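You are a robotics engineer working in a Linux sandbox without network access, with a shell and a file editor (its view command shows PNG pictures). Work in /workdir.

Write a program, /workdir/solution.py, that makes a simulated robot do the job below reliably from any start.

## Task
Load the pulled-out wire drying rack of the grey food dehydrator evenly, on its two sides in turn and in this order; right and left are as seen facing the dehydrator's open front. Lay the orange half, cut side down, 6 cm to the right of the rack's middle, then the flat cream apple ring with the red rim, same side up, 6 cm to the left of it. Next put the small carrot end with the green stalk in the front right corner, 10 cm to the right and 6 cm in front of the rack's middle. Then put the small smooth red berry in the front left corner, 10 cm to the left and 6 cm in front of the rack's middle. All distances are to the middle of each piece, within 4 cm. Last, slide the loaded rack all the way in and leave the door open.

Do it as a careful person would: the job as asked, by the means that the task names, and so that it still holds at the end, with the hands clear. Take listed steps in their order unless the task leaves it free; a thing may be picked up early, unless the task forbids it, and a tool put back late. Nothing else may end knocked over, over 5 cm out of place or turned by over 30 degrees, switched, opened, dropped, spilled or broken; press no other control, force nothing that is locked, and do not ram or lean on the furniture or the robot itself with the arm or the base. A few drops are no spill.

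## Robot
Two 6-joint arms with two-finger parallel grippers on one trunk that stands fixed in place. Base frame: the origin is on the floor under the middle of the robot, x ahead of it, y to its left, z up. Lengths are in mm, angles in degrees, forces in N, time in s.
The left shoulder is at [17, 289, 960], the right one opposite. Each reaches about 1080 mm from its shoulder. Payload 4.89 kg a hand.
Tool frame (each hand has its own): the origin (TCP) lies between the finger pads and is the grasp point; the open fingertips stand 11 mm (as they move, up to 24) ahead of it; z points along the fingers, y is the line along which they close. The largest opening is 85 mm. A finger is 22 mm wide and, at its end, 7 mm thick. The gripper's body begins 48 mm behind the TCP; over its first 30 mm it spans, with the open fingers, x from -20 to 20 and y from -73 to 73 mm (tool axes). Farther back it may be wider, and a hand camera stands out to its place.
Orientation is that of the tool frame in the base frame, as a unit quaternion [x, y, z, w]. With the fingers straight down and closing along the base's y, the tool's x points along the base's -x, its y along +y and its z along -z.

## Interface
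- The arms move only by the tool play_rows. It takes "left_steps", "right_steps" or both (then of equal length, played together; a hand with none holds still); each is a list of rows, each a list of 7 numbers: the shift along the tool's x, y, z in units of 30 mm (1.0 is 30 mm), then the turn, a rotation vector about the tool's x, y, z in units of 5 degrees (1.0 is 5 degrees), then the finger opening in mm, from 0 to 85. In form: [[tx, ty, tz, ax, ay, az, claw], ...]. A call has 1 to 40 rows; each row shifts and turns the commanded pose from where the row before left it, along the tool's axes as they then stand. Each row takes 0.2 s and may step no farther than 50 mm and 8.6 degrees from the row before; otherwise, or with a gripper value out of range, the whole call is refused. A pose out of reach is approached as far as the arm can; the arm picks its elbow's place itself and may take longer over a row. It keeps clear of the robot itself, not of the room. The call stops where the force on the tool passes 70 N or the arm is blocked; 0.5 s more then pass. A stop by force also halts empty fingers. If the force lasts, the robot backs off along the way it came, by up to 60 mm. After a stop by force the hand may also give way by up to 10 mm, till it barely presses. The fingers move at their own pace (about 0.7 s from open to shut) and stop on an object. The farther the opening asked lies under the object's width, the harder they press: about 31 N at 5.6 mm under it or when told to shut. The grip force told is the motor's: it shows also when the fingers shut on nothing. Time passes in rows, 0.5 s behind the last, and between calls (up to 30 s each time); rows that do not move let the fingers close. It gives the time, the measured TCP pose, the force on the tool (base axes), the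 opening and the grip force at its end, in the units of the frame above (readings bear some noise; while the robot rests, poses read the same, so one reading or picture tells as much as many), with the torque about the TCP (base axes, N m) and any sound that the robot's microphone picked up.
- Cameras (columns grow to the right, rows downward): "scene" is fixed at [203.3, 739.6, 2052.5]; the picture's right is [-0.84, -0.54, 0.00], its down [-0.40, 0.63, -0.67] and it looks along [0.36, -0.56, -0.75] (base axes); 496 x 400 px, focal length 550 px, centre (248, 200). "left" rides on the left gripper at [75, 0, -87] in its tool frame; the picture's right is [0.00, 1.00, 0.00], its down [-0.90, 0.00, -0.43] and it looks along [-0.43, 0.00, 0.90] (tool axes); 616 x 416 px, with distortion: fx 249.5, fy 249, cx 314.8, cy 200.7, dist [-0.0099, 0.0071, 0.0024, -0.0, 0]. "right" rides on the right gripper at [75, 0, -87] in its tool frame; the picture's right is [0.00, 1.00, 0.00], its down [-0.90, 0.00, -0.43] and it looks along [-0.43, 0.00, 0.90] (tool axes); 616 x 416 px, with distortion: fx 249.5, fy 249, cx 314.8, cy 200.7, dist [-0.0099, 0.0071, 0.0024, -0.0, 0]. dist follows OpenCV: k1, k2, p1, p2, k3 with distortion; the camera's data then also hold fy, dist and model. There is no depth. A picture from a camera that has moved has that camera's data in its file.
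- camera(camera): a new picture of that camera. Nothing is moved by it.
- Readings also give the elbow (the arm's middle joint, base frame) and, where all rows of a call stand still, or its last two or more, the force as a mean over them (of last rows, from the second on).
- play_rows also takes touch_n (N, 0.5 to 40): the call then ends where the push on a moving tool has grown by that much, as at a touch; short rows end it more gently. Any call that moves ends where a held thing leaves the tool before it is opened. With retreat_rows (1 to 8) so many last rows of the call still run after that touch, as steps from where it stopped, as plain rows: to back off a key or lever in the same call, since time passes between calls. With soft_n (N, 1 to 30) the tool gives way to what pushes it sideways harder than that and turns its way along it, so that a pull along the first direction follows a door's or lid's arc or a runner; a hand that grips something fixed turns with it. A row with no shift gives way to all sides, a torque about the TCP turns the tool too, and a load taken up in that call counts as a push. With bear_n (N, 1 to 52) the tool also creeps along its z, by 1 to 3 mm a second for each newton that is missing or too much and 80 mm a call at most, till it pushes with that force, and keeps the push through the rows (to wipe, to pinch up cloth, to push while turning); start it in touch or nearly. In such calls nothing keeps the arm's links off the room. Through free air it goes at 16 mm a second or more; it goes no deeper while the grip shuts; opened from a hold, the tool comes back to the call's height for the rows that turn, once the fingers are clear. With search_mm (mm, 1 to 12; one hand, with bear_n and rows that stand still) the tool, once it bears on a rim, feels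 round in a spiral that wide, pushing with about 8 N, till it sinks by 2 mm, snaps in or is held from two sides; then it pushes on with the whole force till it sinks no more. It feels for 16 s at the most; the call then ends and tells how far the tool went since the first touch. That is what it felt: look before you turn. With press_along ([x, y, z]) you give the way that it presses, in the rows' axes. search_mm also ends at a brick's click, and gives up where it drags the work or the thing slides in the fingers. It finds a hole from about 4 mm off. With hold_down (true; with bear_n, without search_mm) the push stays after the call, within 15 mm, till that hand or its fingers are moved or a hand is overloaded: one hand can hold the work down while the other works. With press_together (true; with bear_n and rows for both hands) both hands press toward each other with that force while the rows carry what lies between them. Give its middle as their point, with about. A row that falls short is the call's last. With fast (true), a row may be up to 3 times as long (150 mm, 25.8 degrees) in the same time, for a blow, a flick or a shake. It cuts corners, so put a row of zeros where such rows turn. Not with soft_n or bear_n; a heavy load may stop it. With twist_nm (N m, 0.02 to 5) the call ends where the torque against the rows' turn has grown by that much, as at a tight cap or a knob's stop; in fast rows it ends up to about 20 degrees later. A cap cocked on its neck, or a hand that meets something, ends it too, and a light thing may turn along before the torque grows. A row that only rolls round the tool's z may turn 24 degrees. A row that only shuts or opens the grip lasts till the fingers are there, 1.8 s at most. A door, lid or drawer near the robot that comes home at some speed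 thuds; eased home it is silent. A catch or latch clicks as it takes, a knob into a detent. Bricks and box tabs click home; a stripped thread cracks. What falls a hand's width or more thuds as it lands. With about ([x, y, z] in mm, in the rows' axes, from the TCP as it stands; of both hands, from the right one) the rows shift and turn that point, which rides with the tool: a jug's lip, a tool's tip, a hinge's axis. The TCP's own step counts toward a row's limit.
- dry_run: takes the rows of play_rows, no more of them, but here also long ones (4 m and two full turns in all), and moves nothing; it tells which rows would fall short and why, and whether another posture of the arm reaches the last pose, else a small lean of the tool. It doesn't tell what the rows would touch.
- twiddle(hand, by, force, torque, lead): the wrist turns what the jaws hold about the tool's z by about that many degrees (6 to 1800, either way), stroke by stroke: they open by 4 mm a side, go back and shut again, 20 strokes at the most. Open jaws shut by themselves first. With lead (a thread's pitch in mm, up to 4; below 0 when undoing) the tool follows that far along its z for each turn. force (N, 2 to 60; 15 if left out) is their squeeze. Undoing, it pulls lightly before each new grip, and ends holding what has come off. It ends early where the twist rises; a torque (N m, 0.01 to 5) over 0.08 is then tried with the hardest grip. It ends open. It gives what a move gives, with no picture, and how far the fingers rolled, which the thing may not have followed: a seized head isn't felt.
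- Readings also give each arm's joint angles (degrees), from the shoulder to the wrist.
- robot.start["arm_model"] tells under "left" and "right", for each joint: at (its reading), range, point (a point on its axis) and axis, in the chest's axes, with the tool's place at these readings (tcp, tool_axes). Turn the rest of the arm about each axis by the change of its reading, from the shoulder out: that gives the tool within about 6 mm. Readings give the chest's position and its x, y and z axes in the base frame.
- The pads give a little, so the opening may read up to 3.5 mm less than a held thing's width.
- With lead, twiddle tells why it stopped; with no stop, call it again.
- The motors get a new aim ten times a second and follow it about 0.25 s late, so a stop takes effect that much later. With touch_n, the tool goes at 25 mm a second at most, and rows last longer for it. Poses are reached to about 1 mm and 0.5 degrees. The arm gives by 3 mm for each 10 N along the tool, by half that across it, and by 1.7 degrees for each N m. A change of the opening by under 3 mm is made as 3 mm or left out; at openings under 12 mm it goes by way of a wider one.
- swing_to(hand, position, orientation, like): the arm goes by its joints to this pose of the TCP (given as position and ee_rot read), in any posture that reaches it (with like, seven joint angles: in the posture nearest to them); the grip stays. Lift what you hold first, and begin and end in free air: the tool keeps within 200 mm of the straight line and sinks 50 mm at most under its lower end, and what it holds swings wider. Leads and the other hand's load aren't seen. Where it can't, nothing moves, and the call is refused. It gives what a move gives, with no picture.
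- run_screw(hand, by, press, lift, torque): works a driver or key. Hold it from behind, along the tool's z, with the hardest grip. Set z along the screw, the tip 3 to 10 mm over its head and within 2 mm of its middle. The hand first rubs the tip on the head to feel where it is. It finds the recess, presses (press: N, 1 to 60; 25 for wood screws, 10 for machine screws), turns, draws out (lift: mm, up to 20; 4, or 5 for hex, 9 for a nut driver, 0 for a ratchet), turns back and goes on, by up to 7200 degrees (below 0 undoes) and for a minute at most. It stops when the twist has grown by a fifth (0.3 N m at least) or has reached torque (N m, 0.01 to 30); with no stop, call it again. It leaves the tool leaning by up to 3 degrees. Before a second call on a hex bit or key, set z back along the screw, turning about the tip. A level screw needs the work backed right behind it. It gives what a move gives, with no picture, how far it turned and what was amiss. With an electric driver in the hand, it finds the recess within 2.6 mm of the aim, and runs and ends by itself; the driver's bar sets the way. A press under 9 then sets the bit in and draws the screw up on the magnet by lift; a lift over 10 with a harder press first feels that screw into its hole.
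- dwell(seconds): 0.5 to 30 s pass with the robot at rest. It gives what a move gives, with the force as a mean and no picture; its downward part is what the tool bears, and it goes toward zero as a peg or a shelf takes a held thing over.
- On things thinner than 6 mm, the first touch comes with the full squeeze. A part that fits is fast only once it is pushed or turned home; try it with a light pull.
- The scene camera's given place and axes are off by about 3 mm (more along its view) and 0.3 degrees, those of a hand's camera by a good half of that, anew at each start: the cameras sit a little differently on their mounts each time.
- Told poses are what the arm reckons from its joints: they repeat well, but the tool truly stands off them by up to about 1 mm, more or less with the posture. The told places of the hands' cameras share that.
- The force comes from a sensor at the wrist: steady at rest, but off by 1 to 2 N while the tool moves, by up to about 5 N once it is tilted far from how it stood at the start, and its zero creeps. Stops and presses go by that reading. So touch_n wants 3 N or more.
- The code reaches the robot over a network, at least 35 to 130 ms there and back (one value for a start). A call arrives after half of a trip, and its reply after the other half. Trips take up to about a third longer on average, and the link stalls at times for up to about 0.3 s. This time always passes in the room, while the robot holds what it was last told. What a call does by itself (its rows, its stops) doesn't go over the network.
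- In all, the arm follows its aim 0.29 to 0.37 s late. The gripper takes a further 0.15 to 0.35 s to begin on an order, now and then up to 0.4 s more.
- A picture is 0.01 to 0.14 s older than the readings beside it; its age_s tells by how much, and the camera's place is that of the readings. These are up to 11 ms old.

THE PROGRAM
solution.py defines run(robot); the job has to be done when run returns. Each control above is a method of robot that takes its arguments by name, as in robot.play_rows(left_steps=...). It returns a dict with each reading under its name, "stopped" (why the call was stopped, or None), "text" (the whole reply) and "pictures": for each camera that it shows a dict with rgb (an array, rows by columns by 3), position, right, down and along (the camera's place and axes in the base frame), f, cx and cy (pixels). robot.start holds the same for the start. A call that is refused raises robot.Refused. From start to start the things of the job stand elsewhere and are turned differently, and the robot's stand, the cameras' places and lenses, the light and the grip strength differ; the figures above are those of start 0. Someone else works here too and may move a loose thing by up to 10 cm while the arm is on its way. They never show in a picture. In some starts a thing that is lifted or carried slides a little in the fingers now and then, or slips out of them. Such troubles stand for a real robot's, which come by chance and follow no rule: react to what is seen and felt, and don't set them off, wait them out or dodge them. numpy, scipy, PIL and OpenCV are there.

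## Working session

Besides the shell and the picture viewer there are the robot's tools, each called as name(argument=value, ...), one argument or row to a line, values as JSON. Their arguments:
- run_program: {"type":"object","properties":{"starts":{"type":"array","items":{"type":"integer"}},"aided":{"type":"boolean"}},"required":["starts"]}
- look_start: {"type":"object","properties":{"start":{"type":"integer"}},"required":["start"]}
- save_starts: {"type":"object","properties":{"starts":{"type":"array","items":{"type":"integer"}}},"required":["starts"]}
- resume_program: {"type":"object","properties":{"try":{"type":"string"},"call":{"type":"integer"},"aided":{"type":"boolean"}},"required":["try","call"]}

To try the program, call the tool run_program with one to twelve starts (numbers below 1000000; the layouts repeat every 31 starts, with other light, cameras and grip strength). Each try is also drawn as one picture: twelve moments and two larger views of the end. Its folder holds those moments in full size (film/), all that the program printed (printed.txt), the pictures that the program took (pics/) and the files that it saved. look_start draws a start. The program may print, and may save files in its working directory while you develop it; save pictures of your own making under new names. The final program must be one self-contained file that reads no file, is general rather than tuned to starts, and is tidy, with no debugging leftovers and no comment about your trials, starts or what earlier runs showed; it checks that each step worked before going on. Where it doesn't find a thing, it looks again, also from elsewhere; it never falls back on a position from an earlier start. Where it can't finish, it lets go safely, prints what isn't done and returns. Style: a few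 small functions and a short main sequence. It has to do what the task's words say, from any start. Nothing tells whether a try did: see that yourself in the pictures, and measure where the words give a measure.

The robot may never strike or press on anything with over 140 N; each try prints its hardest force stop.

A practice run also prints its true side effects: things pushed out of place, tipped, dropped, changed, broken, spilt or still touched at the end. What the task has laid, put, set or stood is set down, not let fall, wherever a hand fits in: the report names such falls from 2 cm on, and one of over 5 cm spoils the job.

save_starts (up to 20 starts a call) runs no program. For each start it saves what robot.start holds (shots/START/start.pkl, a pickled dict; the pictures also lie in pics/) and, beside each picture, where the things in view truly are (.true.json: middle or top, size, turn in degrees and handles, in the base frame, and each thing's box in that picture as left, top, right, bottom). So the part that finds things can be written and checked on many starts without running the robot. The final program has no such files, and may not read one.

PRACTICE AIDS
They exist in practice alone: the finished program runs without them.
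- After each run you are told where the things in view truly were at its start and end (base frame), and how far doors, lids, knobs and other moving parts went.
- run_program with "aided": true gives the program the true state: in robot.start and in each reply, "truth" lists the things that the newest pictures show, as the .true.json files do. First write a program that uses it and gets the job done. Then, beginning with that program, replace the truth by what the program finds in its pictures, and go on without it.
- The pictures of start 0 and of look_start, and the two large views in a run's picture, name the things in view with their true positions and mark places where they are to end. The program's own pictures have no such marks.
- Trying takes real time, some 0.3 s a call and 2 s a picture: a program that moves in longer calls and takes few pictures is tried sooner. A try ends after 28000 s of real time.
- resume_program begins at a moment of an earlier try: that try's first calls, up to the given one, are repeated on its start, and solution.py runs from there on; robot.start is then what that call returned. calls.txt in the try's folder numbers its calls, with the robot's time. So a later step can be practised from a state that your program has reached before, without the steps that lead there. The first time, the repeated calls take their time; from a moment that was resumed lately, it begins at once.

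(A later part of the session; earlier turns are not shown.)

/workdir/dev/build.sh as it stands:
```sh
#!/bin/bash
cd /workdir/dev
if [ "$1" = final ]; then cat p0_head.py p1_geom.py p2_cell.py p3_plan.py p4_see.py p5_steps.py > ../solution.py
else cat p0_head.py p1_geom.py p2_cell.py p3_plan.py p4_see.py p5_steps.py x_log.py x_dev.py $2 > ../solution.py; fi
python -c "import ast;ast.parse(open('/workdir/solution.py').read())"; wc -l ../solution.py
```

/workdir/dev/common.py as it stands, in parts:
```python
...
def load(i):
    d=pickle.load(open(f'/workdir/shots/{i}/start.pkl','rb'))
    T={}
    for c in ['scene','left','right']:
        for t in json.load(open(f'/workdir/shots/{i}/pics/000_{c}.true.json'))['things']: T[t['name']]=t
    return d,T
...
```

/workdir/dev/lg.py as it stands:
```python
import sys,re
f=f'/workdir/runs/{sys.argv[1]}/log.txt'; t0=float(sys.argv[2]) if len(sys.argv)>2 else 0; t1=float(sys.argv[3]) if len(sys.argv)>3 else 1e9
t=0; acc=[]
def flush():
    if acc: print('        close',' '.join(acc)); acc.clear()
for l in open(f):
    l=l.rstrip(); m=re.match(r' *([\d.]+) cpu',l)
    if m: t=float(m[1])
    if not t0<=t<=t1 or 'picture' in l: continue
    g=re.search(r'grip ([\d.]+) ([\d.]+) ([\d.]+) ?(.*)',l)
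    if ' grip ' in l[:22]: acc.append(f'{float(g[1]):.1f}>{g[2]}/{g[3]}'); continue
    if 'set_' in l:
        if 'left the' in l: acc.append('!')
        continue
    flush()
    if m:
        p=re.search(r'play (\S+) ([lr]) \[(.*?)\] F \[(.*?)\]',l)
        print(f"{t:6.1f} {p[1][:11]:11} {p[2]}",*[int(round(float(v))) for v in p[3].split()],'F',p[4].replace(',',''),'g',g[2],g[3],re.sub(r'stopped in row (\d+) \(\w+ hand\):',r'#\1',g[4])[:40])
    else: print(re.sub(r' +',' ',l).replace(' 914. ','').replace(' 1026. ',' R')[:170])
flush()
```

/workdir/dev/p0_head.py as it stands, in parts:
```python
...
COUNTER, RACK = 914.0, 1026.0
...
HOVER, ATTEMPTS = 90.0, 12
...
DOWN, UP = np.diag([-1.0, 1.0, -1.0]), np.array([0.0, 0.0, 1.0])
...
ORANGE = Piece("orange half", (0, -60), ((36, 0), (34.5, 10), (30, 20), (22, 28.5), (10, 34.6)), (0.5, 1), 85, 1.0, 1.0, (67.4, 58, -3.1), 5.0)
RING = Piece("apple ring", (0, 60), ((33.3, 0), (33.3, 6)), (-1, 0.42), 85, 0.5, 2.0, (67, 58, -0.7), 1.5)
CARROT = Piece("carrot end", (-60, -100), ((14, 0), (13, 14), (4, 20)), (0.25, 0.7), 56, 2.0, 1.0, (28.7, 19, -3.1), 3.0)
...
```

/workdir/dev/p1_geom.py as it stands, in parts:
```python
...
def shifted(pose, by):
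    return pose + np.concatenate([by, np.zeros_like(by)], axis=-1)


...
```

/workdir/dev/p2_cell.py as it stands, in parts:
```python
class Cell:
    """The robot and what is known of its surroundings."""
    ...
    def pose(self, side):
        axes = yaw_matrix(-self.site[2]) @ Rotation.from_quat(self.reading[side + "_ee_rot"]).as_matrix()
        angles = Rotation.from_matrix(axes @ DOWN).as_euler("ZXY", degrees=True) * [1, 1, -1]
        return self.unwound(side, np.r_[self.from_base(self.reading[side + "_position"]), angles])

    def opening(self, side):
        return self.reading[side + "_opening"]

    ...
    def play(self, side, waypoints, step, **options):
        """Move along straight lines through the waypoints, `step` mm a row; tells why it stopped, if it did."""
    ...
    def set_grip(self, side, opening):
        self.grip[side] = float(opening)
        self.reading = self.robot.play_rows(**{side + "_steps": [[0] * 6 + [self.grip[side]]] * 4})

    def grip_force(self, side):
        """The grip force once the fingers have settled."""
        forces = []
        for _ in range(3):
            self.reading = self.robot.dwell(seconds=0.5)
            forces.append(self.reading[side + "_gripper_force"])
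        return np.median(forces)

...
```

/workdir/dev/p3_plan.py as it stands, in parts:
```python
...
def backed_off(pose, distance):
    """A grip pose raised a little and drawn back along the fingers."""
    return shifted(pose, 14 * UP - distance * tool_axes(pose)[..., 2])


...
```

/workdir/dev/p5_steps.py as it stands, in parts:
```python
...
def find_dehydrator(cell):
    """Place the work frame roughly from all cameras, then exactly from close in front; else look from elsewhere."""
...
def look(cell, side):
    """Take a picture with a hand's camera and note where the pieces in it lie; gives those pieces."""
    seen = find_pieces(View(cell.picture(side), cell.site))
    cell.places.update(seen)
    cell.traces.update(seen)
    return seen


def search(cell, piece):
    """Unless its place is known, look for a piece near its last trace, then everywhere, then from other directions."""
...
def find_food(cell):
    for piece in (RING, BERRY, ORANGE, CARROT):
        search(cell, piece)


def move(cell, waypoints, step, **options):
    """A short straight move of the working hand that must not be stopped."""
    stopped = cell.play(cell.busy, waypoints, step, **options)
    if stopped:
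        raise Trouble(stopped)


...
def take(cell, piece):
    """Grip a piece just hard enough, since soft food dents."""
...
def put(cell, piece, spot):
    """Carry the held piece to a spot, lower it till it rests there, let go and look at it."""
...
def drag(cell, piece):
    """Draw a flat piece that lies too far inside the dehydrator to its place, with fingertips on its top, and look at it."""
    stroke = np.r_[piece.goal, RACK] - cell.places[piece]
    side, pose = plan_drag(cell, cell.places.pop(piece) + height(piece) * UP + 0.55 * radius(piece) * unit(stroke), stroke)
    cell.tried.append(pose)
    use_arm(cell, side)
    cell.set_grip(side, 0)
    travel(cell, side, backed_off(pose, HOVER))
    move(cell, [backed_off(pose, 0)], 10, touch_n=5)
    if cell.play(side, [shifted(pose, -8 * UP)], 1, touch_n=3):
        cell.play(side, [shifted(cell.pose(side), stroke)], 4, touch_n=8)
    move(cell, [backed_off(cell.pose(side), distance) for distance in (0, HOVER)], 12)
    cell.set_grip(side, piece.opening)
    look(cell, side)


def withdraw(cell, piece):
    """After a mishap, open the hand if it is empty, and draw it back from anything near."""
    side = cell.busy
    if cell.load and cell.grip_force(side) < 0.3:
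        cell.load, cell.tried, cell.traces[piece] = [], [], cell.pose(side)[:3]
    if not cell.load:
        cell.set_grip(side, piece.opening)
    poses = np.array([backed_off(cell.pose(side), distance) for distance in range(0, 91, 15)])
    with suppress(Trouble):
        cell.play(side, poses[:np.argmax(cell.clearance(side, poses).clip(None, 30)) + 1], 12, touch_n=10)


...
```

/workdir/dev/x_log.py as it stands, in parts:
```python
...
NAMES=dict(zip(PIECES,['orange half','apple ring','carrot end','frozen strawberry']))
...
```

resume_program(
  try="043_start0",
  call=180,
  aided=true,
)

```text
start 0: the program ran to its end; ended at 388 s after 37 calls; force stops 0; side effects: none; picture: runs/045_start0/film.png
truly, at the start (base frame, mm): orange half middle [886.0, -250.0, 932.0], turned -90.0 degrees; dehydrator middle rack top [750.0, 10.0, 1026.0], turned -90.0 degrees; apple ring middle [742.0, 317.0, 917.0], turned -166.0 degrees; carrot end middle [768.0, -296.0, 924.0], turned -19.0 degrees; frozen strawberry middle [658.0, 323.0, 927.0], turned 92.0 degrees; dehydrator middle tray middle [768.0, 10.0, 1024.0], slid to 170.0 (shut 0.0, open 170.0); dehydrator door middle [652.0, 233.0, 1041.0], turned to 115.0 degrees (shut 0.0, open 115.0); dehydrator dial middle [792.0, -100.0, 1196.0], turned to 0.0 degrees (shut 0.0, open 180.0)
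truly, at the end (base frame, mm): orange half middle [737.0, -49.0, 1044.0], turned -89.0 degrees; dehydrator middle rack top [750.0, 10.0, 1026.0], turned -90.0 degrees; apple ring middle [759.0, 67.0, 1029.0], turned -139.0 degrees; carrot end middle [689.0, -90.0, 1036.0], turned -20.0 degrees; frozen strawberry middle [692.0, 107.0, 1039.0], turned 33.0 degrees; dehydrator middle tray middle [768.0, 10.0, 1024.0], slid to 170.0 (shut 0.0, open 170.0); dehydrator door middle [652.0, 233.0, 1041.0], turned to 115.0 degrees (shut 0.0, open 115.0); dehydrator dial middle [792.0, -100.0, 1196.0], turned to 0.0 degrees (shut 0.0, open 180.0); dehydrator top tray middle [938.0, 10.0, 1094.0], slid to 0.0 (shut 0.0, open 170.0); food dehydrator middle [956.0, 10.0, 1071.0], turned -90.0 degrees; dehydrator bottom tray middle [938.0, 10.0, 954.0], slid to 0.0 (shut 0.0, open 170.0); pot cabinet drawer middle [814.0, -70.0, 785.0], slid to 0.0 (shut 0.0, open 384.0); dehydrator fan middle [1089.0, 10.0, 1042.0], turned to -0.0 degrees (shut 0.0, open 360.0)
truly, parts that move: dehydrator middle tray slides from 0 (shut) to 170 (open) mm: 170 at the start, 170 to 170 on the way, 170 at the end; dehydrator door turns from 0 (shut) to 115 (open) degrees: 115 at the start, 115 to 115 on the way, 115 at the end; dehydrator dial turns from 0 (shut) to 180 (open) degrees: 0 at the start, 0 to 0 on the way, 0 at the end; dehydrator top tray slides from 0 (shut) to 170 (open) mm: 0 at the start, 0 to 0 on the way, 0 at the end; dehydrator bottom tray slides from 0 (shut) to 170 (open) mm: 0 at the start, 0 to 0 on the way, 0 at the end; dehydrator fan turns from 0 (shut) to 360 (open) degrees: -0 at the start, -0 to -0 on the way, -0 at the end; pot cabinet drawer slides from 0 (shut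) to 384 (open) mm: 0 at the start, 0 to 0 on the way, 0 at the end
[  42.    31.9 1057.6  -10.     0.    40. ]
   z 1070.7 [0.3, -0.7, 1.5]
 364.9 cpu   7 play <module>/run r [  42.    32.  1056.8  -10.1    0.    40.2] F [0.9, -0.3, 2.4] grip 0.0 0.0 20.8 stopped in row 19 (right hand): TOUCH
   z 1056.8 [1.1, -0.7, 1.6]
   z 1056.7 [1.5, -0.4, 3.6]
   z 1056.7 [1.4, -0.6, 3.7]
   z 1056.8 [1.5, -1.3, 3.7]
   z 1056.6 [1.8, -1.2, 4.4]
   z 1056.8 [1.2, -1.8, 3.2]
   z 1056.8 [1.4, -1.5, 4.5]
       picture 6 right look/run/<module>/_run_code
          seen orange half[ -13.7  -60.  1026. ] berry[ -59.5   95.9 1026. ] apple ring[  10.    54.9 1026. ] carrot end[ -62.2 -100.3 1026. ]
```

```bash
cd /workdir/dev; cat > ed.py <<'E'
def sub(f,a,b):
    f='/workdir/dev/'+f; s=open(f).read(); assert s.count(a)==1,(f,a,s.count(a)); open(f,'w').write(s.replace(a,b))
E
python - <<'E'
from ed import sub
sub('p5_steps.py','''        cell.play(side, [shifted(cell.pose(side), stroke)], 4, touch_n=8)
''','''        pressed = shifted(cell.pose(side), -1.2 * UP)
        cell.play(side, [pressed, shifted(pressed, stroke)], 4, touch_n=8)
''')
sub('p5_steps.py','''            if not cell.load:
                take(cell, piece)
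            put(cell, piece, np.r_[piece.goal, RACK])
            laid = True
''','''            if not cell.load and piece is RING and (cell.places[piece][[0, 2]] > [40, COUNTER]).all():
                drag(cell, piece)
            else:
                if not cell.load:
                    take(cell, piece)
                put(cell, piece, np.r_[piece.goal, RACK])
            laid = True
''')
E
./build.sh dev
```

```text
878 ../solution.py
```

run_program(
  starts=[0,1,21,8,10,13],
  aided=true,
)

```text
start 0: the program ran to its end; ended at 358 s after 191 calls; force stops 0; side effects: none; picture: runs/046_start0/film.png
truly, at the start (base frame, mm): orange half middle [886.0, -250.0, 932.0], turned -90.0 degrees; dehydrator middle rack top [750.0, 10.0, 1026.0], turned -90.0 degrees; apple ring middle [742.0, 317.0, 917.0], turned -166.0 degrees; carrot end middle [768.0, -296.0, 924.0], turned -19.0 degrees; frozen strawberry middle [658.0, 323.0, 927.0], turned 92.0 degrees; dehydrator middle tray middle [768.0, 10.0, 1024.0], slid to 170.0 (shut 0.0, open 170.0); dehydrator door middle [652.0, 233.0, 1041.0], turned to 115.0 degrees (shut 0.0, open 115.0); dehydrator dial middle [792.0, -100.0, 1196.0], turned to 0.0 degrees (shut 0.0, open 180.0)
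truly, at the end (base frame, mm): orange half middle [906.0, -48.0, 1044.0], turned -90.0 degrees; apple ring middle [908.0, 71.0, 1029.0], turned -144.0 degrees; carrot end middle [857.0, -89.0, 1036.0], turned -20.0 degrees; frozen strawberry middle [858.0, 111.0, 1039.0], turned 34.0 degrees; dehydrator middle tray middle [938.0, 10.0, 1024.0], slid to 0.0 (shut 0.0, open 170.0); dehydrator door middle [652.0, 233.0, 1041.0], turned to 115.0 degrees (shut 0.0, open 115.0); dehydrator dial middle [792.0, -100.0, 1196.0], turned to 0.0 degrees (shut 0.0, open 180.0); dehydrator top tray middle [938.0, 10.0, 1094.0], slid to 0.0 (shut 0.0, open 170.0); dehydrator bottom tray middle [938.0, 10.0, 954.0], slid to 0.0 (shut 0.0, open 170.0); pot cabinet drawer middle [814.0, -70.0, 785.0], slid to 0.0 (shut 0.0, open 384.0); food dehydrator middle [956.0, 10.0, 1071.0], turned -90.0 degrees
truly, parts that move: dehydrator middle tray slides from 0 (shut) to 170 (open) mm: 170 at the start, -0 to 170 on the way, 0 at the end; dehydrator door turns from 0 (shut) to 115 (open) degrees: 115 at the start, 115 to 115 on the way, 115 at the end; dehydrator dial turns from 0 (shut) to 180 (open) degrees: 0 at the start, 0 to 0 on the way, 0 at the end; egg cooker lid turns from 0 (shut) to 100 (open) degrees: -0 at the start, -0 to -0 on the way, -0 at the end; egg cooker button slides from 0 (shut) to 3 (open) mm: -0 at the start, -0 to -0 on the way, -0 at the end; dehydrator top tray slides from 0 (shut) to 170 (open) mm: 0 at the start, 0 to 0 on the way, 0 at the end; dehydrator bottom tray slides from 0 (shut) to 170 (open) mm: 0 at the start, 0 to 0 on the way, 0 at the end; pot cabinet drawer slides from 0 (shut) to 384 (open) mm: 0 at the start, 0 to 0 on the way, 0 at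 the end
Site 0.52 [748.5   7.2   0.1]
Site 0.66 [748.1  12.    0.1]
Trying the apple ring again: it is not where it was

start 1: the program ran to its end; ended at 413 s after 270 calls; force stops 0; side effects: apple ring on the floor; apple ring was dropped, not set down; picture: runs/046_start1/film.png
truly, at the start (base frame, mm): orange half middle [893.0, -300.0, 932.0], turned -90.0 degrees; dehydrator middle rack top [750.0, -40.0, 1026.0], turned -90.0 degrees; apple ring middle [656.0, 321.0, 917.0], turned 93.0 degrees; carrot end middle [734.0, -397.0, 924.0], turned 119.0 degrees; frozen strawberry middle [797.0, 542.0, 927.0], turned 86.0 degrees; dehydrator middle tray middle [768.0, -40.0, 1024.0], slid to 170.0 (shut 0.0, open 170.0); dehydrator dial middle [792.0, -150.0, 1196.0], turned to 0.0 degrees (shut 0.0, open 180.0); dehydrator door middle [652.0, 183.0, 1041.0], turned to 115.0 degrees (shut 0.0, open 115.0)
truly, at the end (base frame, mm): orange half middle [754.0, -101.0, 1044.0], turned -89.0 degrees; dehydrator middle rack top [750.0, -40.0, 1026.0], turned -90.0 degrees; apple ring middle [520.0, 174.0, 3.0], turned 36.0 degrees; carrot end middle [734.0, -397.0, 924.0], turned 119.0 degrees; frozen strawberry middle [797.0, 542.0, 927.0], turned 86.0 degrees; dehydrator middle tray middle [768.0, -40.0, 1024.0], slid to 169.9 (shut 0.0, open 170.0); pitcher of waffle batter middle [883.0, 809.0, 974.0], turned -110.0 degrees
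truly, parts that move: dehydrator middle tray slides from 0 (shut) to 170 (open) mm: 170 at the start, 169.9 to 170 on the way, 169.9 at the end; dehydrator dial turns from 0 (shut) to 180 (open) degrees: 0 at the start, 0 to 0 on the way, 0 at the end; dehydrator door turns from 0 (shut) to 115 (open) degrees: 115 at the start, 115 to 115 on the way, 115 at the end; egg cooker lid turns from 0 (shut) to 100 (open) degrees: -0 at the start, -0 to -0 on the way, -0 at the end; egg cooker button slides from 0 (shut) to 3 (open) mm: -0 at the start, -0 to -0 on the way, -0 at the end; dehydrator top tray slides from 0 (shut) to 170 (open) mm: 0 at the start, 0 to 0 on the way, 0 at the end; dehydrator bottom tray slides from 0 (shut) to 170 (open) mm: 0 at the start, 0 to 0 on the way, 0 at the end; pot cabinet drawer slides from 0 (shut) to 384 (open) mm: 0 at the start, 0 to 0 on the way, 0 at the end
Site 0.46 [757.3 -39.    1.8]
Site 0.57 [753.  -39.9  -0.6]
Trying the orange half again: stopped in row 9 (right hand): the held thing left the tool; the commanded pose is now the measured one
Trying the orange half again: stopped in row 10 (right hand): the held thing left the tool; the commanded pose is now the measured one
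Trying the orange half again: stopped in row 14 (right hand): the held thing left the tool; the commanded pose is now the measured one
Trying the orange half again: stopped in row 6 (right hand): the held thing left the tool; the commanded pose is now the measured one
Trying the apple ring again: stopped in row 24 (left hand): the held thing left the tool; the commanded pose is now the measured one
Stopped: the apple ring was not found. Not done: lay the apple ring, lay the carrot end, lay the berry, check the loaded rack, slide the rack in.

start 21: the program ran to its end; ended at 372 s after 202 calls; force stops 0; side effects: none; picture: runs/046_start21/film.png
truly, at the start (base frame, mm): orange half middle [200.0, -722.0, 932.0], turned 138.0 degrees; dehydrator middle rack top [502.0, -559.0, 1026.0], turned -135.0 degrees; apple ring middle [715.0, -234.0, 917.0], turned 36.0 degrees; carrot end middle [282.0, -757.0, 924.0], turned -154.0 degrees; frozen strawberry middle [827.0, -225.0, 927.0], turned 105.0 degrees; dehydrator middle tray middle [515.0, -571.0, 1024.0], slid to 170.0 (shut 0.0, open 170.0); dehydrator dial middle [454.0, -666.0, 1196.0], turned to 0.0 degrees (shut 0.0, open 180.0); upper pantry left door middle [115.0, -1043.0, 1597.0], turned to 0.0 degrees (shut 0.0, open 92.0); dehydrator door middle [591.0, -332.0, 1041.0], turned to 115.0 degrees (shut 0.0, open 115.0)
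truly, at the end (base frame, mm): orange half middle [579.0, -723.0, 1044.0], turned 156.0 degrees; dehydrator middle rack top [622.0, -679.0, 1026.0], turned -135.0 degrees; apple ring middle [663.0, -635.0, 1029.0], turned 56.0 degrees; carrot end middle [510.0, -707.0, 1036.0], turned -155.0 degrees; frozen strawberry middle [650.0, -565.0, 1039.0], turned 106.0 degrees; dehydrator middle tray middle [635.0, -691.0, 1024.0], slid to 0.0 (shut 0.0, open 170.0); dehydrator door middle [591.0, -332.0, 1041.0], turned to 115.0 degrees (shut 0.0, open 115.0); dehydrator dial middle [454.0, -666.0, 1196.0], turned to 0.0 degrees (shut 0.0, open 180.0); dehydrator top tray middle [635.0, -691.0, 1094.0], slid to 0.0 (shut 0.0, open 170.0); dehydrator bottom tray middle [635.0, -691.0, 954.0], slid to 0.0 (shut 0.0, open 170.0); pot cabinet drawer middle [491.0, -660.0, 785.0], slid to 0.0 (shut 0.0, open 384.0); food dehydrator middle [648.0, -704.0, 1071.0], turned -135.0 degrees
truly, parts that move: dehydrator middle tray slides from 0 (shut) to 170 (open) mm: 170 at the start, -0 to 170 on the way, 0 at the end; dehydrator dial turns from 0 (shut) to 180 (open) degrees: 0 at the start, 0 to 0 on the way, 0 at the end; upper pantry left door turns from 0 (shut) to 92 (open) degrees: 0 at the start, 0 to 0 on the way, 0 at the end; dehydrator door turns from 0 (shut) to 115 (open) degrees: 115 at the start, 115 to 115 on the way, 115 at the end; dehydrator top tray slides from 0 (shut) to 170 (open) mm: 0 at the start, 0 to 0 on the way, 0 at the end; egg cooker button slides from 0 (shut) to 3 (open) mm: -0 at the start, -0 to -0 on the way, -0 at the end; egg cooker lid turns from 0 (shut) to 100 (open) degrees: -0 at the start, -0 to -0 on the way, -0 at the end; pot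 cabinet drawer slides from 0 (shut) to 384 (open) mm: 0 at the start, 0 to 0 on the way, 0 at the end
Site 0.45 [ 496.4 -564.6  -44.6]
Site 0.65 [ 501.1 -558.6  -44.8]
Trying the orange half again: it is not where it was

start 8: the program ran to its end; ended at 461 s after 270 calls; force stops 0; side effects: none; picture: runs/046_start8/film.png
truly, at the start (base frame, mm): orange half middle [862.0, -350.0, 932.0], turned -90.0 degrees; dehydrator middle rack top [750.0, -90.0, 1026.0], turned -90.0 degrees; apple ring middle [777.0, 286.0, 917.0], turned -1.0 degrees; carrot end middle [722.0, -387.0, 924.0], turned -150.0 degrees; frozen strawberry middle [707.0, 334.0, 927.0], turned 41.0 degrees; dehydrator middle tray middle [768.0, -90.0, 1024.0], slid to 170.0 (shut 0.0, open 170.0); dehydrator door middle [652.0, 133.0, 1041.0], turned to 115.0 degrees (shut 0.0, open 115.0); dehydrator dial middle [792.0, -200.0, 1196.0], turned to 0.0 degrees (shut 0.0, open 180.0)
truly, at the end (base frame, mm): orange half middle [922.0, -156.0, 1044.0], turned -136.0 degrees; apple ring middle [909.0, -37.0, 1029.0], turned 38.0 degrees; carrot end middle [860.0, -196.0, 1036.0], turned -149.0 degrees; frozen strawberry middle [861.0, 2.0, 1039.0], turned 42.0 degrees; dehydrator middle tray middle [938.0, -90.0, 1024.0], slid to 0.0 (shut 0.0, open 170.0); dehydrator door middle [652.0, 133.0, 1041.0], turned to 115.0 degrees (shut 0.0, open 115.0); dehydrator dial middle [792.0, -200.0, 1196.0], turned to 0.0 degrees (shut 0.0, open 180.0); dehydrator top tray middle [938.0, -90.0, 1094.0], slid to 0.0 (shut 0.0, open 170.0); dehydrator bottom tray middle [938.0, -90.0, 954.0], slid to 0.0 (shut 0.0, open 170.0); pot cabinet drawer middle [814.0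, -170.0, 785.0], slid to 0.0 (shut 0.0, open 384.0); food dehydrator middle [956.0, -90.0, 1071.0], turned -90.0 degrees
truly, parts that move: dehydrator middle tray slides from 0 (shut) to 170 (open) mm: 170 at the start, -0 to 170 on the way, 0 at the end; dehydrator door turns from 0 (shut) to 115 (open) degrees: 115 at the start, 115 to 115 on the way, 115 at the end; dehydrator dial turns from 0 (shut) to 180 (open) degrees: 0 at the start, 0 to 0 on the way, 0 at the end; pot cabinet drawer slides from 0 (shut) to 384 (open) mm: 0 at the start, 0 to 0 on the way, 0 at the end; dehydrator top tray slides from 0 (shut) to 170 (open) mm: 0 at the start, 0 to 0 on the way, 0 at the end; dehydrator bottom tray slides from 0 (shut) to 170 (open) mm: 0 at the start, 0 to 0 on the way, 0 at the end; dehydrator fan turns from 0 (shut) to 360 (open) degrees: -0 at the start, -0 to -0 on the way, 0 at the end; egg cooker button slides from 0 (shut) to 3 (open) mm: -0 at the start, -0 to -0 on the way, -0 at the end
Site 0.44 [752.7 -95.6  -0.1]
Site 0.66 [750.1 -95.9  -0.3]
Trying the apple ring again: the fingers missed it

start 10: the program ran to its end; ended at 316 s after 157 calls; force stops 0; side effects: none; picture: runs/046_start10/film.png
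truly, at the start (base frame, mm): orange half middle [839.0, -350.0, 932.0], turned -90.0 degrees; dehydrator middle rack top [750.0, -90.0, 1026.0], turned -90.0 degrees; apple ring middle [738.0, 335.0, 917.0], turned 15.0 degrees; carrot end middle [693.0, -414.0, 924.0], turned -161.0 degrees; frozen strawberry middle [700.0, 265.0, 927.0], turned -11.0 degrees; dehydrator middle tray middle [768.0, -90.0, 1024.0], slid to 170.0 (shut 0.0, open 170.0); dehydrator door middle [652.0, 133.0, 1041.0], turned to 115.0 degrees (shut 0.0, open 115.0)
truly, at the end (base frame, mm): orange half middle [906.0, -148.0, 1044.0], turned -90.0 degrees; apple ring middle [904.0, -29.0, 1029.0], turned 14.0 degrees; carrot end middle [858.0, -188.0, 1036.0], turned -161.0 degrees; frozen strawberry middle [857.0, 11.0, 1039.0], turned -29.0 degrees; dehydrator middle tray middle [938.0, -90.0, 1024.0], slid to 0.0 (shut 0.0, open 170.0); dehydrator door middle [652.0, 133.0, 1041.0], turned to 115.0 degrees (shut 0.0, open 115.0); dehydrator dial middle [792.0, -200.0, 1196.0], turned to 0.0 degrees (shut 0.0, open 180.0); dehydrator top tray middle [938.0, -90.0, 1094.0], slid to 0.0 (shut 0.0, open 170.0); dehydrator bottom tray middle [938.0, -90.0, 954.0], slid to 0.0 (shut 0.0, open 170.0); food dehydrator middle [956.0, -90.0, 1071.0], turned -90.0 degrees
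truly, parts that move: dehydrator middle tray slides from 0 (shut) to 170 (open) mm: 170 at the start, -0 to 170 on the way, 0 at the end; dehydrator door turns from 0 (shut) to 115 (open) degrees: 115 at the start, 115 to 115 on the way, 115 at the end; dehydrator dial turns from 0 (shut) to 180 (open) degrees: 0 at the start, 0 to 0 on the way, 0 at the end; egg cooker lid turns from 0 (shut) to 100 (open) degrees: -0 at the start, -0 to -0 on the way, -0 at the end; egg cooker button slides from 0 (shut) to 3 (open) mm: -0 at the start, -0 to -0 on the way, -0 at the end; dehydrator top tray slides from 0 (shut) to 170 (open) mm: 0 at the start, 0 to 0 on the way, 0 at the end; pot cabinet drawer slides from 0 (shut) to 384 (open) mm: 0 at the start, 0 to 0 on the way, 0 at the end; dehydrator bottom tray slides from 0 (shut) to 170 (open) mm: 0 at the start, 0 to 0 on the way, 0 at the end
Site 0.50 [754.5 -90.6   0.5]
Site 0.63 [745.6 -89.    0.2]

start 13: the program ran to its end; ended at 316 s after 154 calls; force stops 0; side effects: none; picture: runs/046_start13/film.png
truly, at the start (base frame, mm): orange half middle [914.0, -300.0, 932.0], turned -90.0 degrees; dehydrator middle rack top [800.0, -40.0, 1026.0], turned -90.0 degrees; apple ring middle [706.0, 364.0, 917.0], turned 93.0 degrees; carrot end middle [753.0, -364.0, 924.0], turned 129.0 degrees; frozen strawberry middle [819.0, 224.0, 927.0], turned -157.0 degrees; dehydrator middle tray middle [818.0, -40.0, 1024.0], slid to 170.0 (shut 0.0, open 170.0); dehydrator door middle [702.0, 183.0, 1041.0], turned to 115.0 degrees (shut 0.0, open 115.0)
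truly, at the end (base frame, mm): orange half middle [971.0, -101.0, 1044.0], turned -100.0 degrees; dehydrator middle rack top [970.0, -40.0, 1026.0], turned -90.0 degrees; apple ring middle [959.0, 21.0, 1029.0], turned 133.0 degrees; carrot end middle [910.0, -141.0, 1036.0], turned 130.0 degrees; frozen strawberry middle [912.0, 60.0, 1039.0], turned -79.0 degrees; dehydrator middle tray middle [988.0, -40.0, 1024.0], slid to 0.0 (shut 0.0, open 170.0); dehydrator door middle [702.0, 183.0, 1041.0], turned to 115.0 degrees (shut 0.0, open 115.0); dehydrator dial middle [842.0, -150.0, 1196.0], turned to 0.0 degrees (shut 0.0, open 180.0); dehydrator top tray middle [988.0, -40.0, 1094.0], slid to 0.0 (shut 0.0, open 170.0); dehydrator bottom tray middle [988.0, -40.0, 954.0], slid to 0.0 (shut 0.0, open 170.0); pot cabinet drawer middle [864.0, -120.0, 785.0], slid to 0.0 (shut 0.0, open 384.0); food dehydrator middle [1006.0, -40.0, 1071.0], turned -90.0 degrees
truly, parts that move: dehydrator middle tray slides from 0 (shut) to 170 (open) mm: 170 at the start, -0 to 170 on the way, 0 at the end; dehydrator door turns from 0 (shut) to 115 (open) degrees: 115 at the start, 115 to 115 on the way, 115 at the end; dehydrator dial turns from 0 (shut) to 180 (open) degrees: 0 at the start, 0 to 0 on the way, 0 at the end; egg cooker lid turns from 0 (shut) to 100 (open) degrees: -0 at the start, -0 to -0 on the way, -0 at the end; egg cooker button slides from 0 (shut) to 3 (open) mm: -0 at the start, -0 to -0 on the way, -0 at the end; dehydrator top tray slides from 0 (shut) to 170 (open) mm: 0 at the start, 0 to 0 on the way, 0 at the end; dehydrator bottom tray slides from 0 (shut) to 170 (open) mm: 0 at the start, 0 to 0 on the way, 0 at the end; pot cabinet drawer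 slides from 0 (shut) to 384 (open) mm: 0 at the start, 0 to 0 on the way, 0 at the end
Site 0.52 [804.6 -43.    1.5]
Site 0.65 [801.1 -40.3  -0.1]
```

```bash
cd /workdir/dev; python lg.py 046_start1 25 260 | cut -c1-130; python lg.py 046_start8 95 230 | grep -v "reach_fo"
```

```text
  25.1 aim_came/tr l -121 431 1257 0 0 10 F 0.4 0.2 0.8 g 85.3 0.1 
 seen berry[ 37.6 579.9] apple ring[-100.1 357.1]
  28.9 use_arm/tra l -356 708 1280 35 0 0 F 0.4 0.3 0.3 g 85.3 0.1 
  32.6 aim_came/tr r -99 -270 1258 0 0 10 F 1.2 -0.9 -1.0 g 85.3 0.1 
 seen carrot end[ -14.7 -357.6] orange half[ 142.2 -258.3]
  38.6 reach_fo/tr r 101 -278 1026 25 0 30 F 1.8 -0.5 -1.3 g 85.3 0.1 
 seen orange half[ 140.3 -257.6]
  41.8 reach_fo/mo r 124 -264 979 25 0 30 F 2.1 0.3 -1.2 g 85.3 0.1 
 seen orange half[ 140.9 -257.3]
  44.2 reach_fo/mo r 140 -258 948 25 0 30 F 1.9 -0.6 -1.2 g 85.3 0.1 
  45.9 reach_fo/mo r 140 -258 935 25 0 30 F 1.9 -0.7 -1.2 g 85.3 0.2 
  48.3 take/reach_ r 140 -258 929 25 0 30 F 2.2 0.0 0.0 g 85.3 0.6 #9 TOUCH
  49.4 reach_fo/mo r 140 -258 934 25 0 30 F 2.2 -0.5 -1.8 g 85.3 0.0 
        close 67.4>68.5/2.8 64.3>66.8/7.7
  65.5 put/travel  r 22 -254 997 14 0 34 F 2.3 -0.8 -2.3 g 64.0 0.0 #9 the held thing left the tool; the com
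Trying the orange half again: stopped in row 9 (right hand): the held thing left the tool; the commanded pose is now the measured 
        close 64.3>64.0/0.2
  71.9 load/withdr r 21 -254 1012 14 0 34 F 1.9 0.0 -1.7 g 85.3 0.1 
  74.8 aim_came/tr r -100 -270 1257 0 0 10 F 0.7 -0.5 -0.7 g 85.3 0.0 
 seen carrot end[ -14.7 -357.5] orange half[ 46. -267.6]
  80.6 reach_fo/tr r 0 -277 1026 10 0 30 F 1.7 -1.0 -1.2 g 85.3 0.1 
 seen carrot end[ -16.1 -356.7] orange half[ 43.9 -266.7]
  83.8 reach_fo/mo r 26 -271 978 10 0 30 F 1.4 -0.2 -1.0 g 85.3 0.0 
 seen carrot end[ -16. -357.9] orange half[ 43.2 -266.9]
  86.2 reach_fo/mo r 42 -266 948 10 0 30 F 1.7 -0.8 -0.9 g 85.3 0.0 
  87.9 reach_fo/mo r 42 -267 934 10 0 30 F 1.5 -0.6 -1.0 g 85.3 0.1 
  90.4 take/reach_ r 42 -267 929 10 0 30 F 2.0 -0.4 -0.2 g 85.3 0.1 #10 TOUCH
  91.5 reach_fo/mo r 42 -267 934 10 0 30 F 2.1 -0.6 -2.1 g 85.3 0.0 
        close ! 67.4>68.5/1.6 64.3>66.8/7.5
 107.3 put/travel  r -27 -209 1054 8 0 31 F 2.0 -1.0 -1.8 g 64.5 0.2 #10 the held thing left the tool; the co
Trying the orange half again: stopped in row 10 (right hand): the held thing left the tool; the commanded pose is now the measured
        close 64.3>64.5/0.1
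 113.5 load/withdr r -28 -208 1068 8 0 31 F 2.0 -0.4 -2.2 g 85.3 0.0 
 116.3 aim_came/tr r -100 -270 1257 0 0 10 F 0.8 -0.4 -0.6 g 85.3 0.1 
 seen carrot end[ -14.7 -357.6] orange half[ 6.7 -241.9]
 121.9 reach_fo/tr r -38 -254 1026 15 0 30 F 2.7 -0.3 -1.7 g 85.3 0.0 
 seen carrot end[ -15.1 -357.9] orange half[ 4.6 -241.2]
 125.1 reach_fo/mo r -12 -246 977 15 0 30 F 1.9 -0.6 -1.5 g 85.3 0.0 
 seen orange half[ 4.7 -241.4] carrot end[ -19. -355.8]
 127.5 reach_fo/mo r 4 -242 949 15 0 30 F 1.9 -1.0 -1.1 g 85.3 0.0 
 129.4 reach_fo/mo r 4 -242 934 15 0 30 F 1.9 -0.1 -0.5 g 85.3 0.1 
 131.9 take/reach_ r 4 -242 929 15 0 30 F 2.6 -1.0 -0.6 g 85.3 0.2 #10 TOUCH
 132.9 reach_fo/mo r 4 -241 934 15 0 30 F 1.6 -0.2 -1.1 g 85.3 0.0 
        close 67.4>68.5/2.5 64.3>66.8/8.0
 149.8 put/travel  r -54 -89 1082 5 0 36 F 2.2 -1.1 -1.2 g 64.0 0.1 #14 the held thing left the tool; the co
Trying the orange half again: stopped in row 14 (right hand): the held thing left the tool; the commanded pose is now the measured
        close 64.3>64.0/0.0
 156.2 load/withdr r -53 -89 1096 5 0 36 F 2.2 0.0 -2.0 g 85.3 0.0 
 159.5 aim_came/tr r -238 0 1338 0 0 20 F 0.7 -0.5 -0.6 g 85.3 0.1 
 seen berry[ 39.2 583.7] carrot end[ -14.9 -359.4] orange half[ -44.7 -95.1 R]
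 165.4 reach_fo/tr r -89 -81 1138 -20 0 30 F 1.1 -0.9 -1.2 g 85.3 0.1 
 seen orange half[ -45.3 -93.2 R] carrot end[ -16.7 -356.7]
 168.6 reach_fo/mo r -63 -87 1090 -20 0 30 F 0.9 -0.9 -1.9 g 85.3 0.1 
 seen orange half[ -45.5 -92.4 R] carrot end[ -17. -356.5]
 171.2 reach_fo/mo r -47 -92 1060 -20 0 30 F 0.4 -0.8 -0.9 g 85.3 0.1 
 172.8 reach_fo/mo r -46 -92 1046 -20 0 30 F 0.9 -1.0 -1.4 g 85.3 0.0 
 175.2 take/reach_ r -46 -92 1041 -20 0 30 F 1.6 -1.0 0.0 g 85.3 0.4 #9 TOUCH
 176.3 reach_fo/mo r -46 -92 1046 -20 0 30 F 0.9 -1.0 -1.3 g 85.3 0.0 
        close ! 67.4>68.5/2.7 64.3>66.8/7.4
 191.2 put/travel  r -32 -77 1073 -20 0 30 F 0.7 -0.7 -1.0 g 64.5 0.1 #6 the held thing left the tool; the com
Trying the orange half again: stopped in row 6 (right hand): the held thing left the tool; the commanded pose is now the measured 
        close 64.3>64.5/0.2
 197.5 load/withdr r -32 -76 1087 -20 0 30 F 0.8 -0.3 -1.4 g 85.3 0.2 
 200.8 aim_came/tr r -237 1 1338 0 0 20 F 1.4 -0.5 -0.7 g 85.3 0.1 
 seen berry[ 39.3 582.3] carrot end[ -15.5 -359.9] orange half[ -38.6 -84.1 R]
 206.5 reach_fo/tr r -82 -68 1138 -20 0 30 F 0.8 -0.6 -1.0 g 85.3 0.0 
 seen orange half[ -38.6 -81.9 R] carrot end[ -17.3 -356.1]
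 209.8 reach_fo/mo r -56 -76 1090 -20 0 30 F 0.9 -0.3 -1.1 g 85.3 0.1 
 seen orange half[ -38.5 -81.7 R] carrot end[ -17. -356.7]
 212.3 reach_fo/mo r -40 -81 1061 -20 0 30 F 0.2 -0.1 -1.2 g 85.3 0.0 
 213.9 reach_fo/mo r -39 -82 1045 -20 0 30 F 1.1 -0.8 -0.9 g 85.3 0.0 
 216.4 take/reach_ r -39 -82 1041 -20 0 30 F 0.9 -0.6 -0.8 g 85.3 0.1 #10 TOUCH
 217.5 reach_fo/mo r -39 -82 1046 -20 0 30 F 1.5 -0.9 -1.5 g 85.3 0.0 
        close 67.4>68.5/2.4 64.3>66.8/8.0
 233.2 put/travel  r 0 -60 1073 -20 0 30 F 1.0 -0.7 -2.4 g 66.8 7.5 
 234.6 load/put    r 0 -60 1056 -20 0 30 F 0.8 -1.0 -2.3 g 66.8 7.0 
 237.1 load/put    r -1 -60 1046 -20 0 30 F 1.1 -0.2 -1.1 g 66.8 7.4 #9 TOUCH
 241.8 put/move    r -42 -44 1138 -20 0 30 F 1.3 -0.3 -2.0 g 85.3 0.1 
 seen orange half[ -0.2 -58.4 R] carrot end[ -17.6 -356.3]
 248.3 use_arm/tra r -375 -578 1279 -33 0 0 F 0.7 -0.2 -0.6 g 85.3 0.0 
 254.6 reach_fo/tr l -105 377 1035 -75 0 15 F 0.2 0.1 0.3 g 85.3 0.1 
 seen apple ring[-101.8 357.1]
 257.8 reach_fo/mo l -104 364 982 -75 0 15 F 0.1 0.6 0.9 g 85.3 0.0 
 seen apple ring[-101.6 356.4]
 100.1 take/reach_ l 29 382 932 0 0 15 F 0.5 0.3 0.7 g 85.1 0.1 #5 TOUCH
        close 67.0>67.3/0.1 66.3>66.2/0.1 65.6>66.2/0.1 64.9>65.1/0.0 64.2>64.4/0.0 63.5>63.3/0.1 62.8>63.3/0.0 62.1>62.5/0.1 61.4>61.0/0.0 60.7>61.0/0.0 60.0>60.3/0.0 59.3>59.2/0.0 58.6>58.5/0.1
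Trying the apple ring again: the fingers missed it
 186.4 load/withdr l 25 382 967 0 0 15 F 0.4 0.2 -0.3 g 85.1 0.1 
 189.8 aim_came/tr l -121 431 1258 0 0 10 F 0.3 0.0 -0.3 g 85.1 0.1 
 seen berry[-47. 428.7] apple ring[ -5.9 318.8]
 seen apple ring[ -5.8 320.3] berry[-45.7 430.4]
 seen apple ring[ -5.2 319.9]
 206.3 take/reach_ l -3 319 927 -40 0 14 F -0.5 -0.3 1.2 g 85.1 0.4 #12 TOUCH
        close 67.0>67.3/0.2 66.3>66.2/0.1 65.6>66.2/0.1
```

```bash
cd /workdir/runs; ls | tr '\n' ' '; echo; for d in $(ls -d 0[2-4]*_start* ); do f=$d/log.txt; [ -f $f ] || continue; python - $f <<'E'
import sys,re
f=sys.argv[1]; out=[]; last=None; t0=0
for l in open(f):
    m=re.match(r' *([\d.]+) cpu *\d+ (\w+) (\S+) ([lr]) \[(.*?)\] F \[.*?\] grip ([\d.]+) ([\d.]+) ([\d.]+) ?(.*)',l)
    if not m: continue
    if m[2]=='play' and m[3].startswith('put/tr'):
        out.append(f"{float(last[6]):.0f}/{last[8]}"+('X' if 'left the' in m[9] else '>'+m[8]))
    last=m
if out: print(f[:-8],' '.join(out))
E
done; python ../dev/lg.py 046_start1 258 300 | cut -c1-130
```

```text
003_start0 004_start0 005_start0 006_start0 007_start0 008_start0 009_start1 009_start21 009_start5 009_start9 010_start9 011_start9 012_start5 013_start5 014_start5 015_start5 016_start1 017_start5 018_start1 019_start1 019_start18 019_start21 019_start7 020_start21 021_start21 022_start21 023_start21 024_start21 025_start11 025_start12 025_start17 025_start18 025_start21 025_start29 026_start24 027_start1 027_start18 027_start2 027_start21 027_start29 027_start3 027_start4 027_start7 028_start21 029_start21 030_start21 031_start21 032_start3 032_start4 037_start0 037_start21 037_start5 037_start6 038_start21 039_start0 040_start0 041_start0 042_start0 042_start21 042_start5 042_start9 043_start0 043_start1 043_start21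 043_start9 044_start0 045_start0 046_start0 046_start1 046_start10 046_start13 046_start21 046_start8 
025_start11 64/12.9>12.7 64/5.3>5.7 26/8.5>9.2 28/1.2>2.2
025_start12 64/10.7>10.8 64/5.2>4.7 26/6.8>6.7 26/1.6>2.3
025_start17 64/9.2>9.4 61/5.1>5.1 26/6.2>5.3 27/1.9>2.2
025_start18 64/9.8X 64/8.8>8.5 61/2.7>2.9
025_start21 64/9.5>9.1 58/7.5>8.2 26/7.7>7.9 28/1.4>1.2
025_start29 64/7.3X 64/8.4>7.5 61/10.7X 61/9.9>5.7 26/5.4>5.3 28/2.3>2.2
027_start1 64/7.8>5.3 61/6.9>7.1 26/4.4>4.6 26/1.5>1.2
027_start18 64/9.4>9.2 58/8.2>8.4 26/4.4>4.2 27/1.7>1.6
027_start2 64/8.6>8.6 64/4.8>4.3 26/8.1>8.1 28/1.8>2.1
027_start21 64/10.9X 64/12.0>11.2 58/8.5X 58/6.2>6.4 26/7.1>8.0 27/1.8>2.3
027_start29 64/8.4>8.2 64/4.0>3.8 26/6.0>4.9 27/2.0>1.7
027_start3 64/9.5>9.3 64/4.0>3.1 26/6.5>6.8 28/1.6>1.7
027_start4 64/9.9>9.6 61/8.0>7.6 26/6.0>6.1 28/1.6>2.2
027_start7 64/7.5>7.3 61/9.5>9.2 26/6.4>6.7 28/1.7>1.9
037_start0 65/9.0>8.9 64/2.4>2.1 26/7.7>7.4 23/2.3>2.3
037_start21 65/8.2>8.2 63/3.8X 63/4.0X 62/2.7>1.7 26/10.5>10.2 26/10.0>10.2 26/10.4>9.9 26/9.8>9.6 26/10.4X 25/9.9>9.6 25/9.9>9.8 25/9.8>10.1 25/9.8>10.1 25/9.6>9.8 25/9.2>9.1 25/9.6>9.8 25/10.0>9.9
037_start5 65/8.9>8.7 63/2.8>2.2 26/8.1>7.9 27/4.3>4.7
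037_start6 65/7.6>7.7 64/3.4>2.8 26/5.4>5.5 28/2.3>1.8
043_start0 64/12.2>11.9 63/2.3>2.1 26/8.4>8.0 28/0.9>0.5 61/2.1X 61/4.3>0.1 61/1.7>0.0 59/4.4>4.4
043_start1 64/7.7>7.6 65/1.9X 65/2.2>1.8 26/6.2>5.6 27/1.3>0.9 62/2.5X 61/4.5>0.1 61/2.8>0.0 61/1.8>0.1 60/3.3>0.1 59/2.9>0.1
043_start21 64/8.8>8.2 63/2.2X 66/1.8X
043_start9 64/7.0>6.6 66/2.6>2.2 26/7.5>7.5 28/1.6>0.6
046_start0 64/12.6>12.0 65/1.5>1.2 26/7.9>8.0 27/1.2>1.4
046_start1 64/7.7X 64/7.5X 64/8.0X 64/7.4X 64/8.0>7.5 65/1.8X
046_start10 64/7.3>6.7 66/1.3>1.2 26/4.4>4.6 29/1.0>1.5
046_start13 64/9.7>9.2 66/1.6>0.5 26/7.7>7.4 28/1.0>1.0
046_start21 64/9.6>9.6 63/2.2>1.6 26/7.5>7.9 28/1.6>0.8
046_start8 64/7.8>6.9 63/2.4>1.9 26/6.3>5.1 27/1.2>1.1
 260.2 reach_fo/mo l -101 354 948 -75 0 15 F -0.2 0.2 0.5 g 85.3 0.1 
 261.9 reach_fo/mo l -101 354 934 -75 0 15 F -0.3 0.0 1.2 g 85.3 0.1 
 264.5 take/reach_ l -101 354 928 -75 0 15 F -0.3 0.6 1.4 g 85.3 0.5 #10 TOUCH
 265.6 reach_fo/mo l -101 353 934 -76 0 15 F 0.1 0.5 0.5 g 85.3 0.0 
        close 67.0>67.2/0.2 66.3>66.8/0.8 65.6>65.9/1.6 64.9>65.5/1.8
 297.6 put/travel  l -60 96 1194 -43 0 11 F 0.2 0.9 0.4 g 64.9 0.1 #24 the held thing left the tool; the co
Trying the apple ring again: stopped in row 24 (left hand): the held thing left the tool; the commanded pose is now the measured o
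```

```bash
cd /workdir/dev; cat > x_exp.py <<'E'

def run(robot):
    import io,contextlib
    cell=Cell(robot); buf=io.StringIO(); quiet=lambda: contextlib.redirect_stdout(buf)
    with quiet():
        find_dehydrator(cell); find_food(cell)
    def rel(piece):
        side=cell.busy
        T=robot.camera(camera=side)['truth']
        T={t['name']:t for t in T} if isinstance(T,list) else T
        t=T.get(NAMES[piece])
        if t is None: return None
        R=Rotation.from_quat(cell.reading[side+'_ee_rot']).as_matrix()
        return (np.array(t['middle'])-cell.reading[side+'_position'])@R
    for piece,tight in ((CARROT,0),(ORANGE,0),(ORANGE,9),(CARROT,0),(ORANGE,0),(ORANGE,9),(ORANGE,0),(ORANGE,9)):
        try:
            with quiet():
                cell.tried=[]; search(cell,piece); take(cell,piece); side=cell.busy
                if tight: cell.set_grip(side,cell.grip[side]-tight)
                f=cell.grip_force(side)
            home=cell.pose(side); print(piece.name,'tilt %.0f'%home[5],cell.opening(side),f,rel(piece))
            for k in range(6):
                with quiet(): st=cell.play(side,[shifted(home,np.array([0,0,70.])),shifted(home,np.array([-40,30,90.])),shifted(home,np.array([0,0,50.]))],12)
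                print('   ',k,cell.opening(side),cell.reading[side+'_gripper_force'],rel(piece),(st or '')[:20])
                if st: break
            with quiet():
                if not st: cell.play(side,[shifted(home,12*UP),home],2,touch_n=3)
                cell.load=[]; cell.set_grip(side,piece.opening); cell.traces[piece]=home[:3]
                move(cell,[backed_off(cell.pose(side),d) for d in (0,HOVER)],12); look(cell,side)
        except Trouble as e:
            print('trouble',e)
            with quiet(): withdraw(cell,piece)
E
./build.sh dev x_exp.py
```

```text
910 ../solution.py
```

run_program(
  starts=[1],
  aided=true,
)

```text
start 1: the program crashed; ended at 61 s after 43 calls; force stops 0; side effects: carrot end is still touched; picture: runs/047_start1/film.png
truly, at the start (base frame, mm): orange half middle [893.0, -300.0, 932.0], turned -90.0 degrees; dehydrator middle rack top [750.0, -40.0, 1026.0], turned -90.0 degrees; apple ring middle [656.0, 321.0, 917.0], turned 93.0 degrees; carrot end middle [734.0, -397.0, 924.0], turned 119.0 degrees; frozen strawberry middle [797.0, 542.0, 927.0], turned 86.0 degrees; dehydrator middle tray middle [768.0, -40.0, 1024.0], slid to 170.0 (shut 0.0, open 170.0); dehydrator dial middle [792.0, -150.0, 1196.0], turned to 0.0 degrees (shut 0.0, open 180.0); dehydrator door middle [652.0, 183.0, 1041.0], turned to 115.0 degrees (shut 0.0, open 115.0)
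truly, at the end (base frame, mm): orange half middle [893.0, -300.0, 932.0], turned -90.0 degrees; dehydrator middle rack top [750.0, -40.0, 1026.0], turned -90.0 degrees; apple ring middle [656.0, 321.0, 917.0], turned 93.0 degrees; carrot end middle [735.0, -396.0, 924.0], turned 119.0 degrees; frozen strawberry middle [797.0, 542.0, 927.0], turned 86.0 degrees; dehydrator middle tray middle [768.0, -40.0, 1024.0], slid to 170.0 (shut 0.0, open 170.0); pot cabinet drawer middle [814.0, -120.0, 785.0], slid to 0.0 (shut 0.0, open 384.0); dehydrator dial middle [792.0, -150.0, 1196.0], turned to 0.0 degrees (shut 0.0, open 180.0); dehydrator bottom tray middle [938.0, -40.0, 954.0], slid to 0.0 (shut 0.0, open 170.0); dehydrator top tray middle [938.0, -40.0, 1094.0], slid to 0.0 (shut 0.0, open 170.0)
truly, parts that move: dehydrator middle tray slides from 0 (shut) to 170 (open) mm: 170 at the start, 170 to 170 on the way, 170 at the end; dehydrator dial turns from 0 (shut) to 180 (open) degrees: 0 at the start, 0 to 0 on the way, 0 at the end; dehydrator door turns from 0 (shut) to 115 (open) degrees: 115 at the start, 115 to 115 on the way, 115 at the end; dehydrator top tray slides from 0 (shut) to 170 (open) mm: 0 at the start, 0 to 0 on the way, 0 at the end; egg cooker lid turns from 0 (shut) to 100 (open) degrees: -0 at the start, -0 to -0 on the way, -0 at the end; egg cooker button slides from 0 (shut) to 3 (open) mm: -0 at the start, -0 to -0 on the way, -0 at the end; pot cabinet drawer slides from 0 (shut) to 384 (open) mm: 0 at the start, 0 to 0 on the way, 0 at the end; dehydrator bottom tray slides from 0 (shut) to 170 (open) mm: 0 at the start, 0 to 0 on the way, 0 at the end
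Traceback (most recent call last):
  File "solution.py", line 899, in run
    home=cell.pose(side); print(piece.name,'tilt %.0f'%home[5],cell.opening(side),f,rel(piece))
                                                                                    ~~~^^^^^^^
  File "solution.py", line 892, in rel
    return (np.array(t['middle'])-cell.reading[side+'_position'])@R
                     ~^^^^^^^^^^
KeyError: 'middle'
```

```bash
cd /workdir/dev; python - <<'E'
import pickle,glob
d=pickle.load(open(sorted(glob.glob('/workdir/runs/047_start1/p*.pkl'))[-1],'rb'))
print(d['truth'][:2] if isinstance(d['truth'],list) else list(d['truth'].items())[:3])
E
cat common.py | head -30
```

```text
[{'name': 'orange half', 'centre': [893.0, -300.0, 932.0], 'size': [72.0, 72.0, 36.0], 'yaw': -90.0, 'tilt': 0, 'foot_top_z': [914.0, 950.0]}, {'name': 'dehydrator middle rack', 'top': [750.0, -40.0, 1026.0], 'size': [250.0, 160.0], 'yaw': -90.0}]
import json,pickle,numpy as np,cv2
def load(i):
    d=pickle.load(open(f'/workdir/shots/{i}/start.pkl','rb'))
    T={}
    for c in ['scene','left','right']:
        for t in json.load(open(f'/workdir/shots/{i}/pics/000_{c}.true.json'))['things']: T[t['name']]=t
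    return d,T
def frame(T):
    r=T['dehydrator middle rack']; a=np.radians(r['yaw']+90)
    R=np.array([[np.cos(a),-np.sin(a),0],[np.sin(a),np.cos(a),0],[0,0,1]])
    return R,np.array([r['top'][0],r['top'][1],0.])
def local(p,T):
    R,o=frame(T); q=dict(p)
    q['position']=R.T@(np.array(p['position'])-o)
    for k in('right','down','along'): q[k]=R.T@np.array(p[k])
    return q
def K(p): return np.array([[p['f'],0,p['cx']],[0,p.get('fy',p['f']),p['cy']],[0,0,1.]])
def proj(p,X):
    X=np.asarray(X,float); sh=X.shape[:-1]
    c=(X.reshape(-1,3)-p['position'])@np.array([p['right'],p['down'],p['along']]).T
    z=np.where(c[:,2]>1,c[:,2],np.nan)
    x,y=c[:,0]/z,c[:,1]/z
    k1,k2,p1,p2,k3=p.get('dist',np.zeros(5)); r=x*x+y*y; g=1+k1*r+k2*r*r+k3*r**3
    xd=x*g+2*p1*x*y+p2*(r+2*x*x); yd=y*g+p1*(r+2*y*y)+2*p2*x*y
    return np.stack([xd*p['f']+p['cx'],yd*p.get('fy',p['f'])+p['cy']],-1).reshape(*sh,2)
def ray(p,uv):
    n=cv2.undistortPoints(np.array([[uv]],float),K(p),np.array(p.get('dist',np.zeros(5)),float))[0,0]
    d=n[0]*p['right']+n[1]*p['down']+p['along']; return d/np.linalg.norm(d)
def tri(obs):
    A=np.zeros((3,3));b=np.zeros(3)
```

```bash
cd /workdir/dev; sed -i "s/t\['middle'\]/t['centre']/" x_exp.py; ./build.sh dev x_exp.py
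```

```text
910 ../solution.py
```

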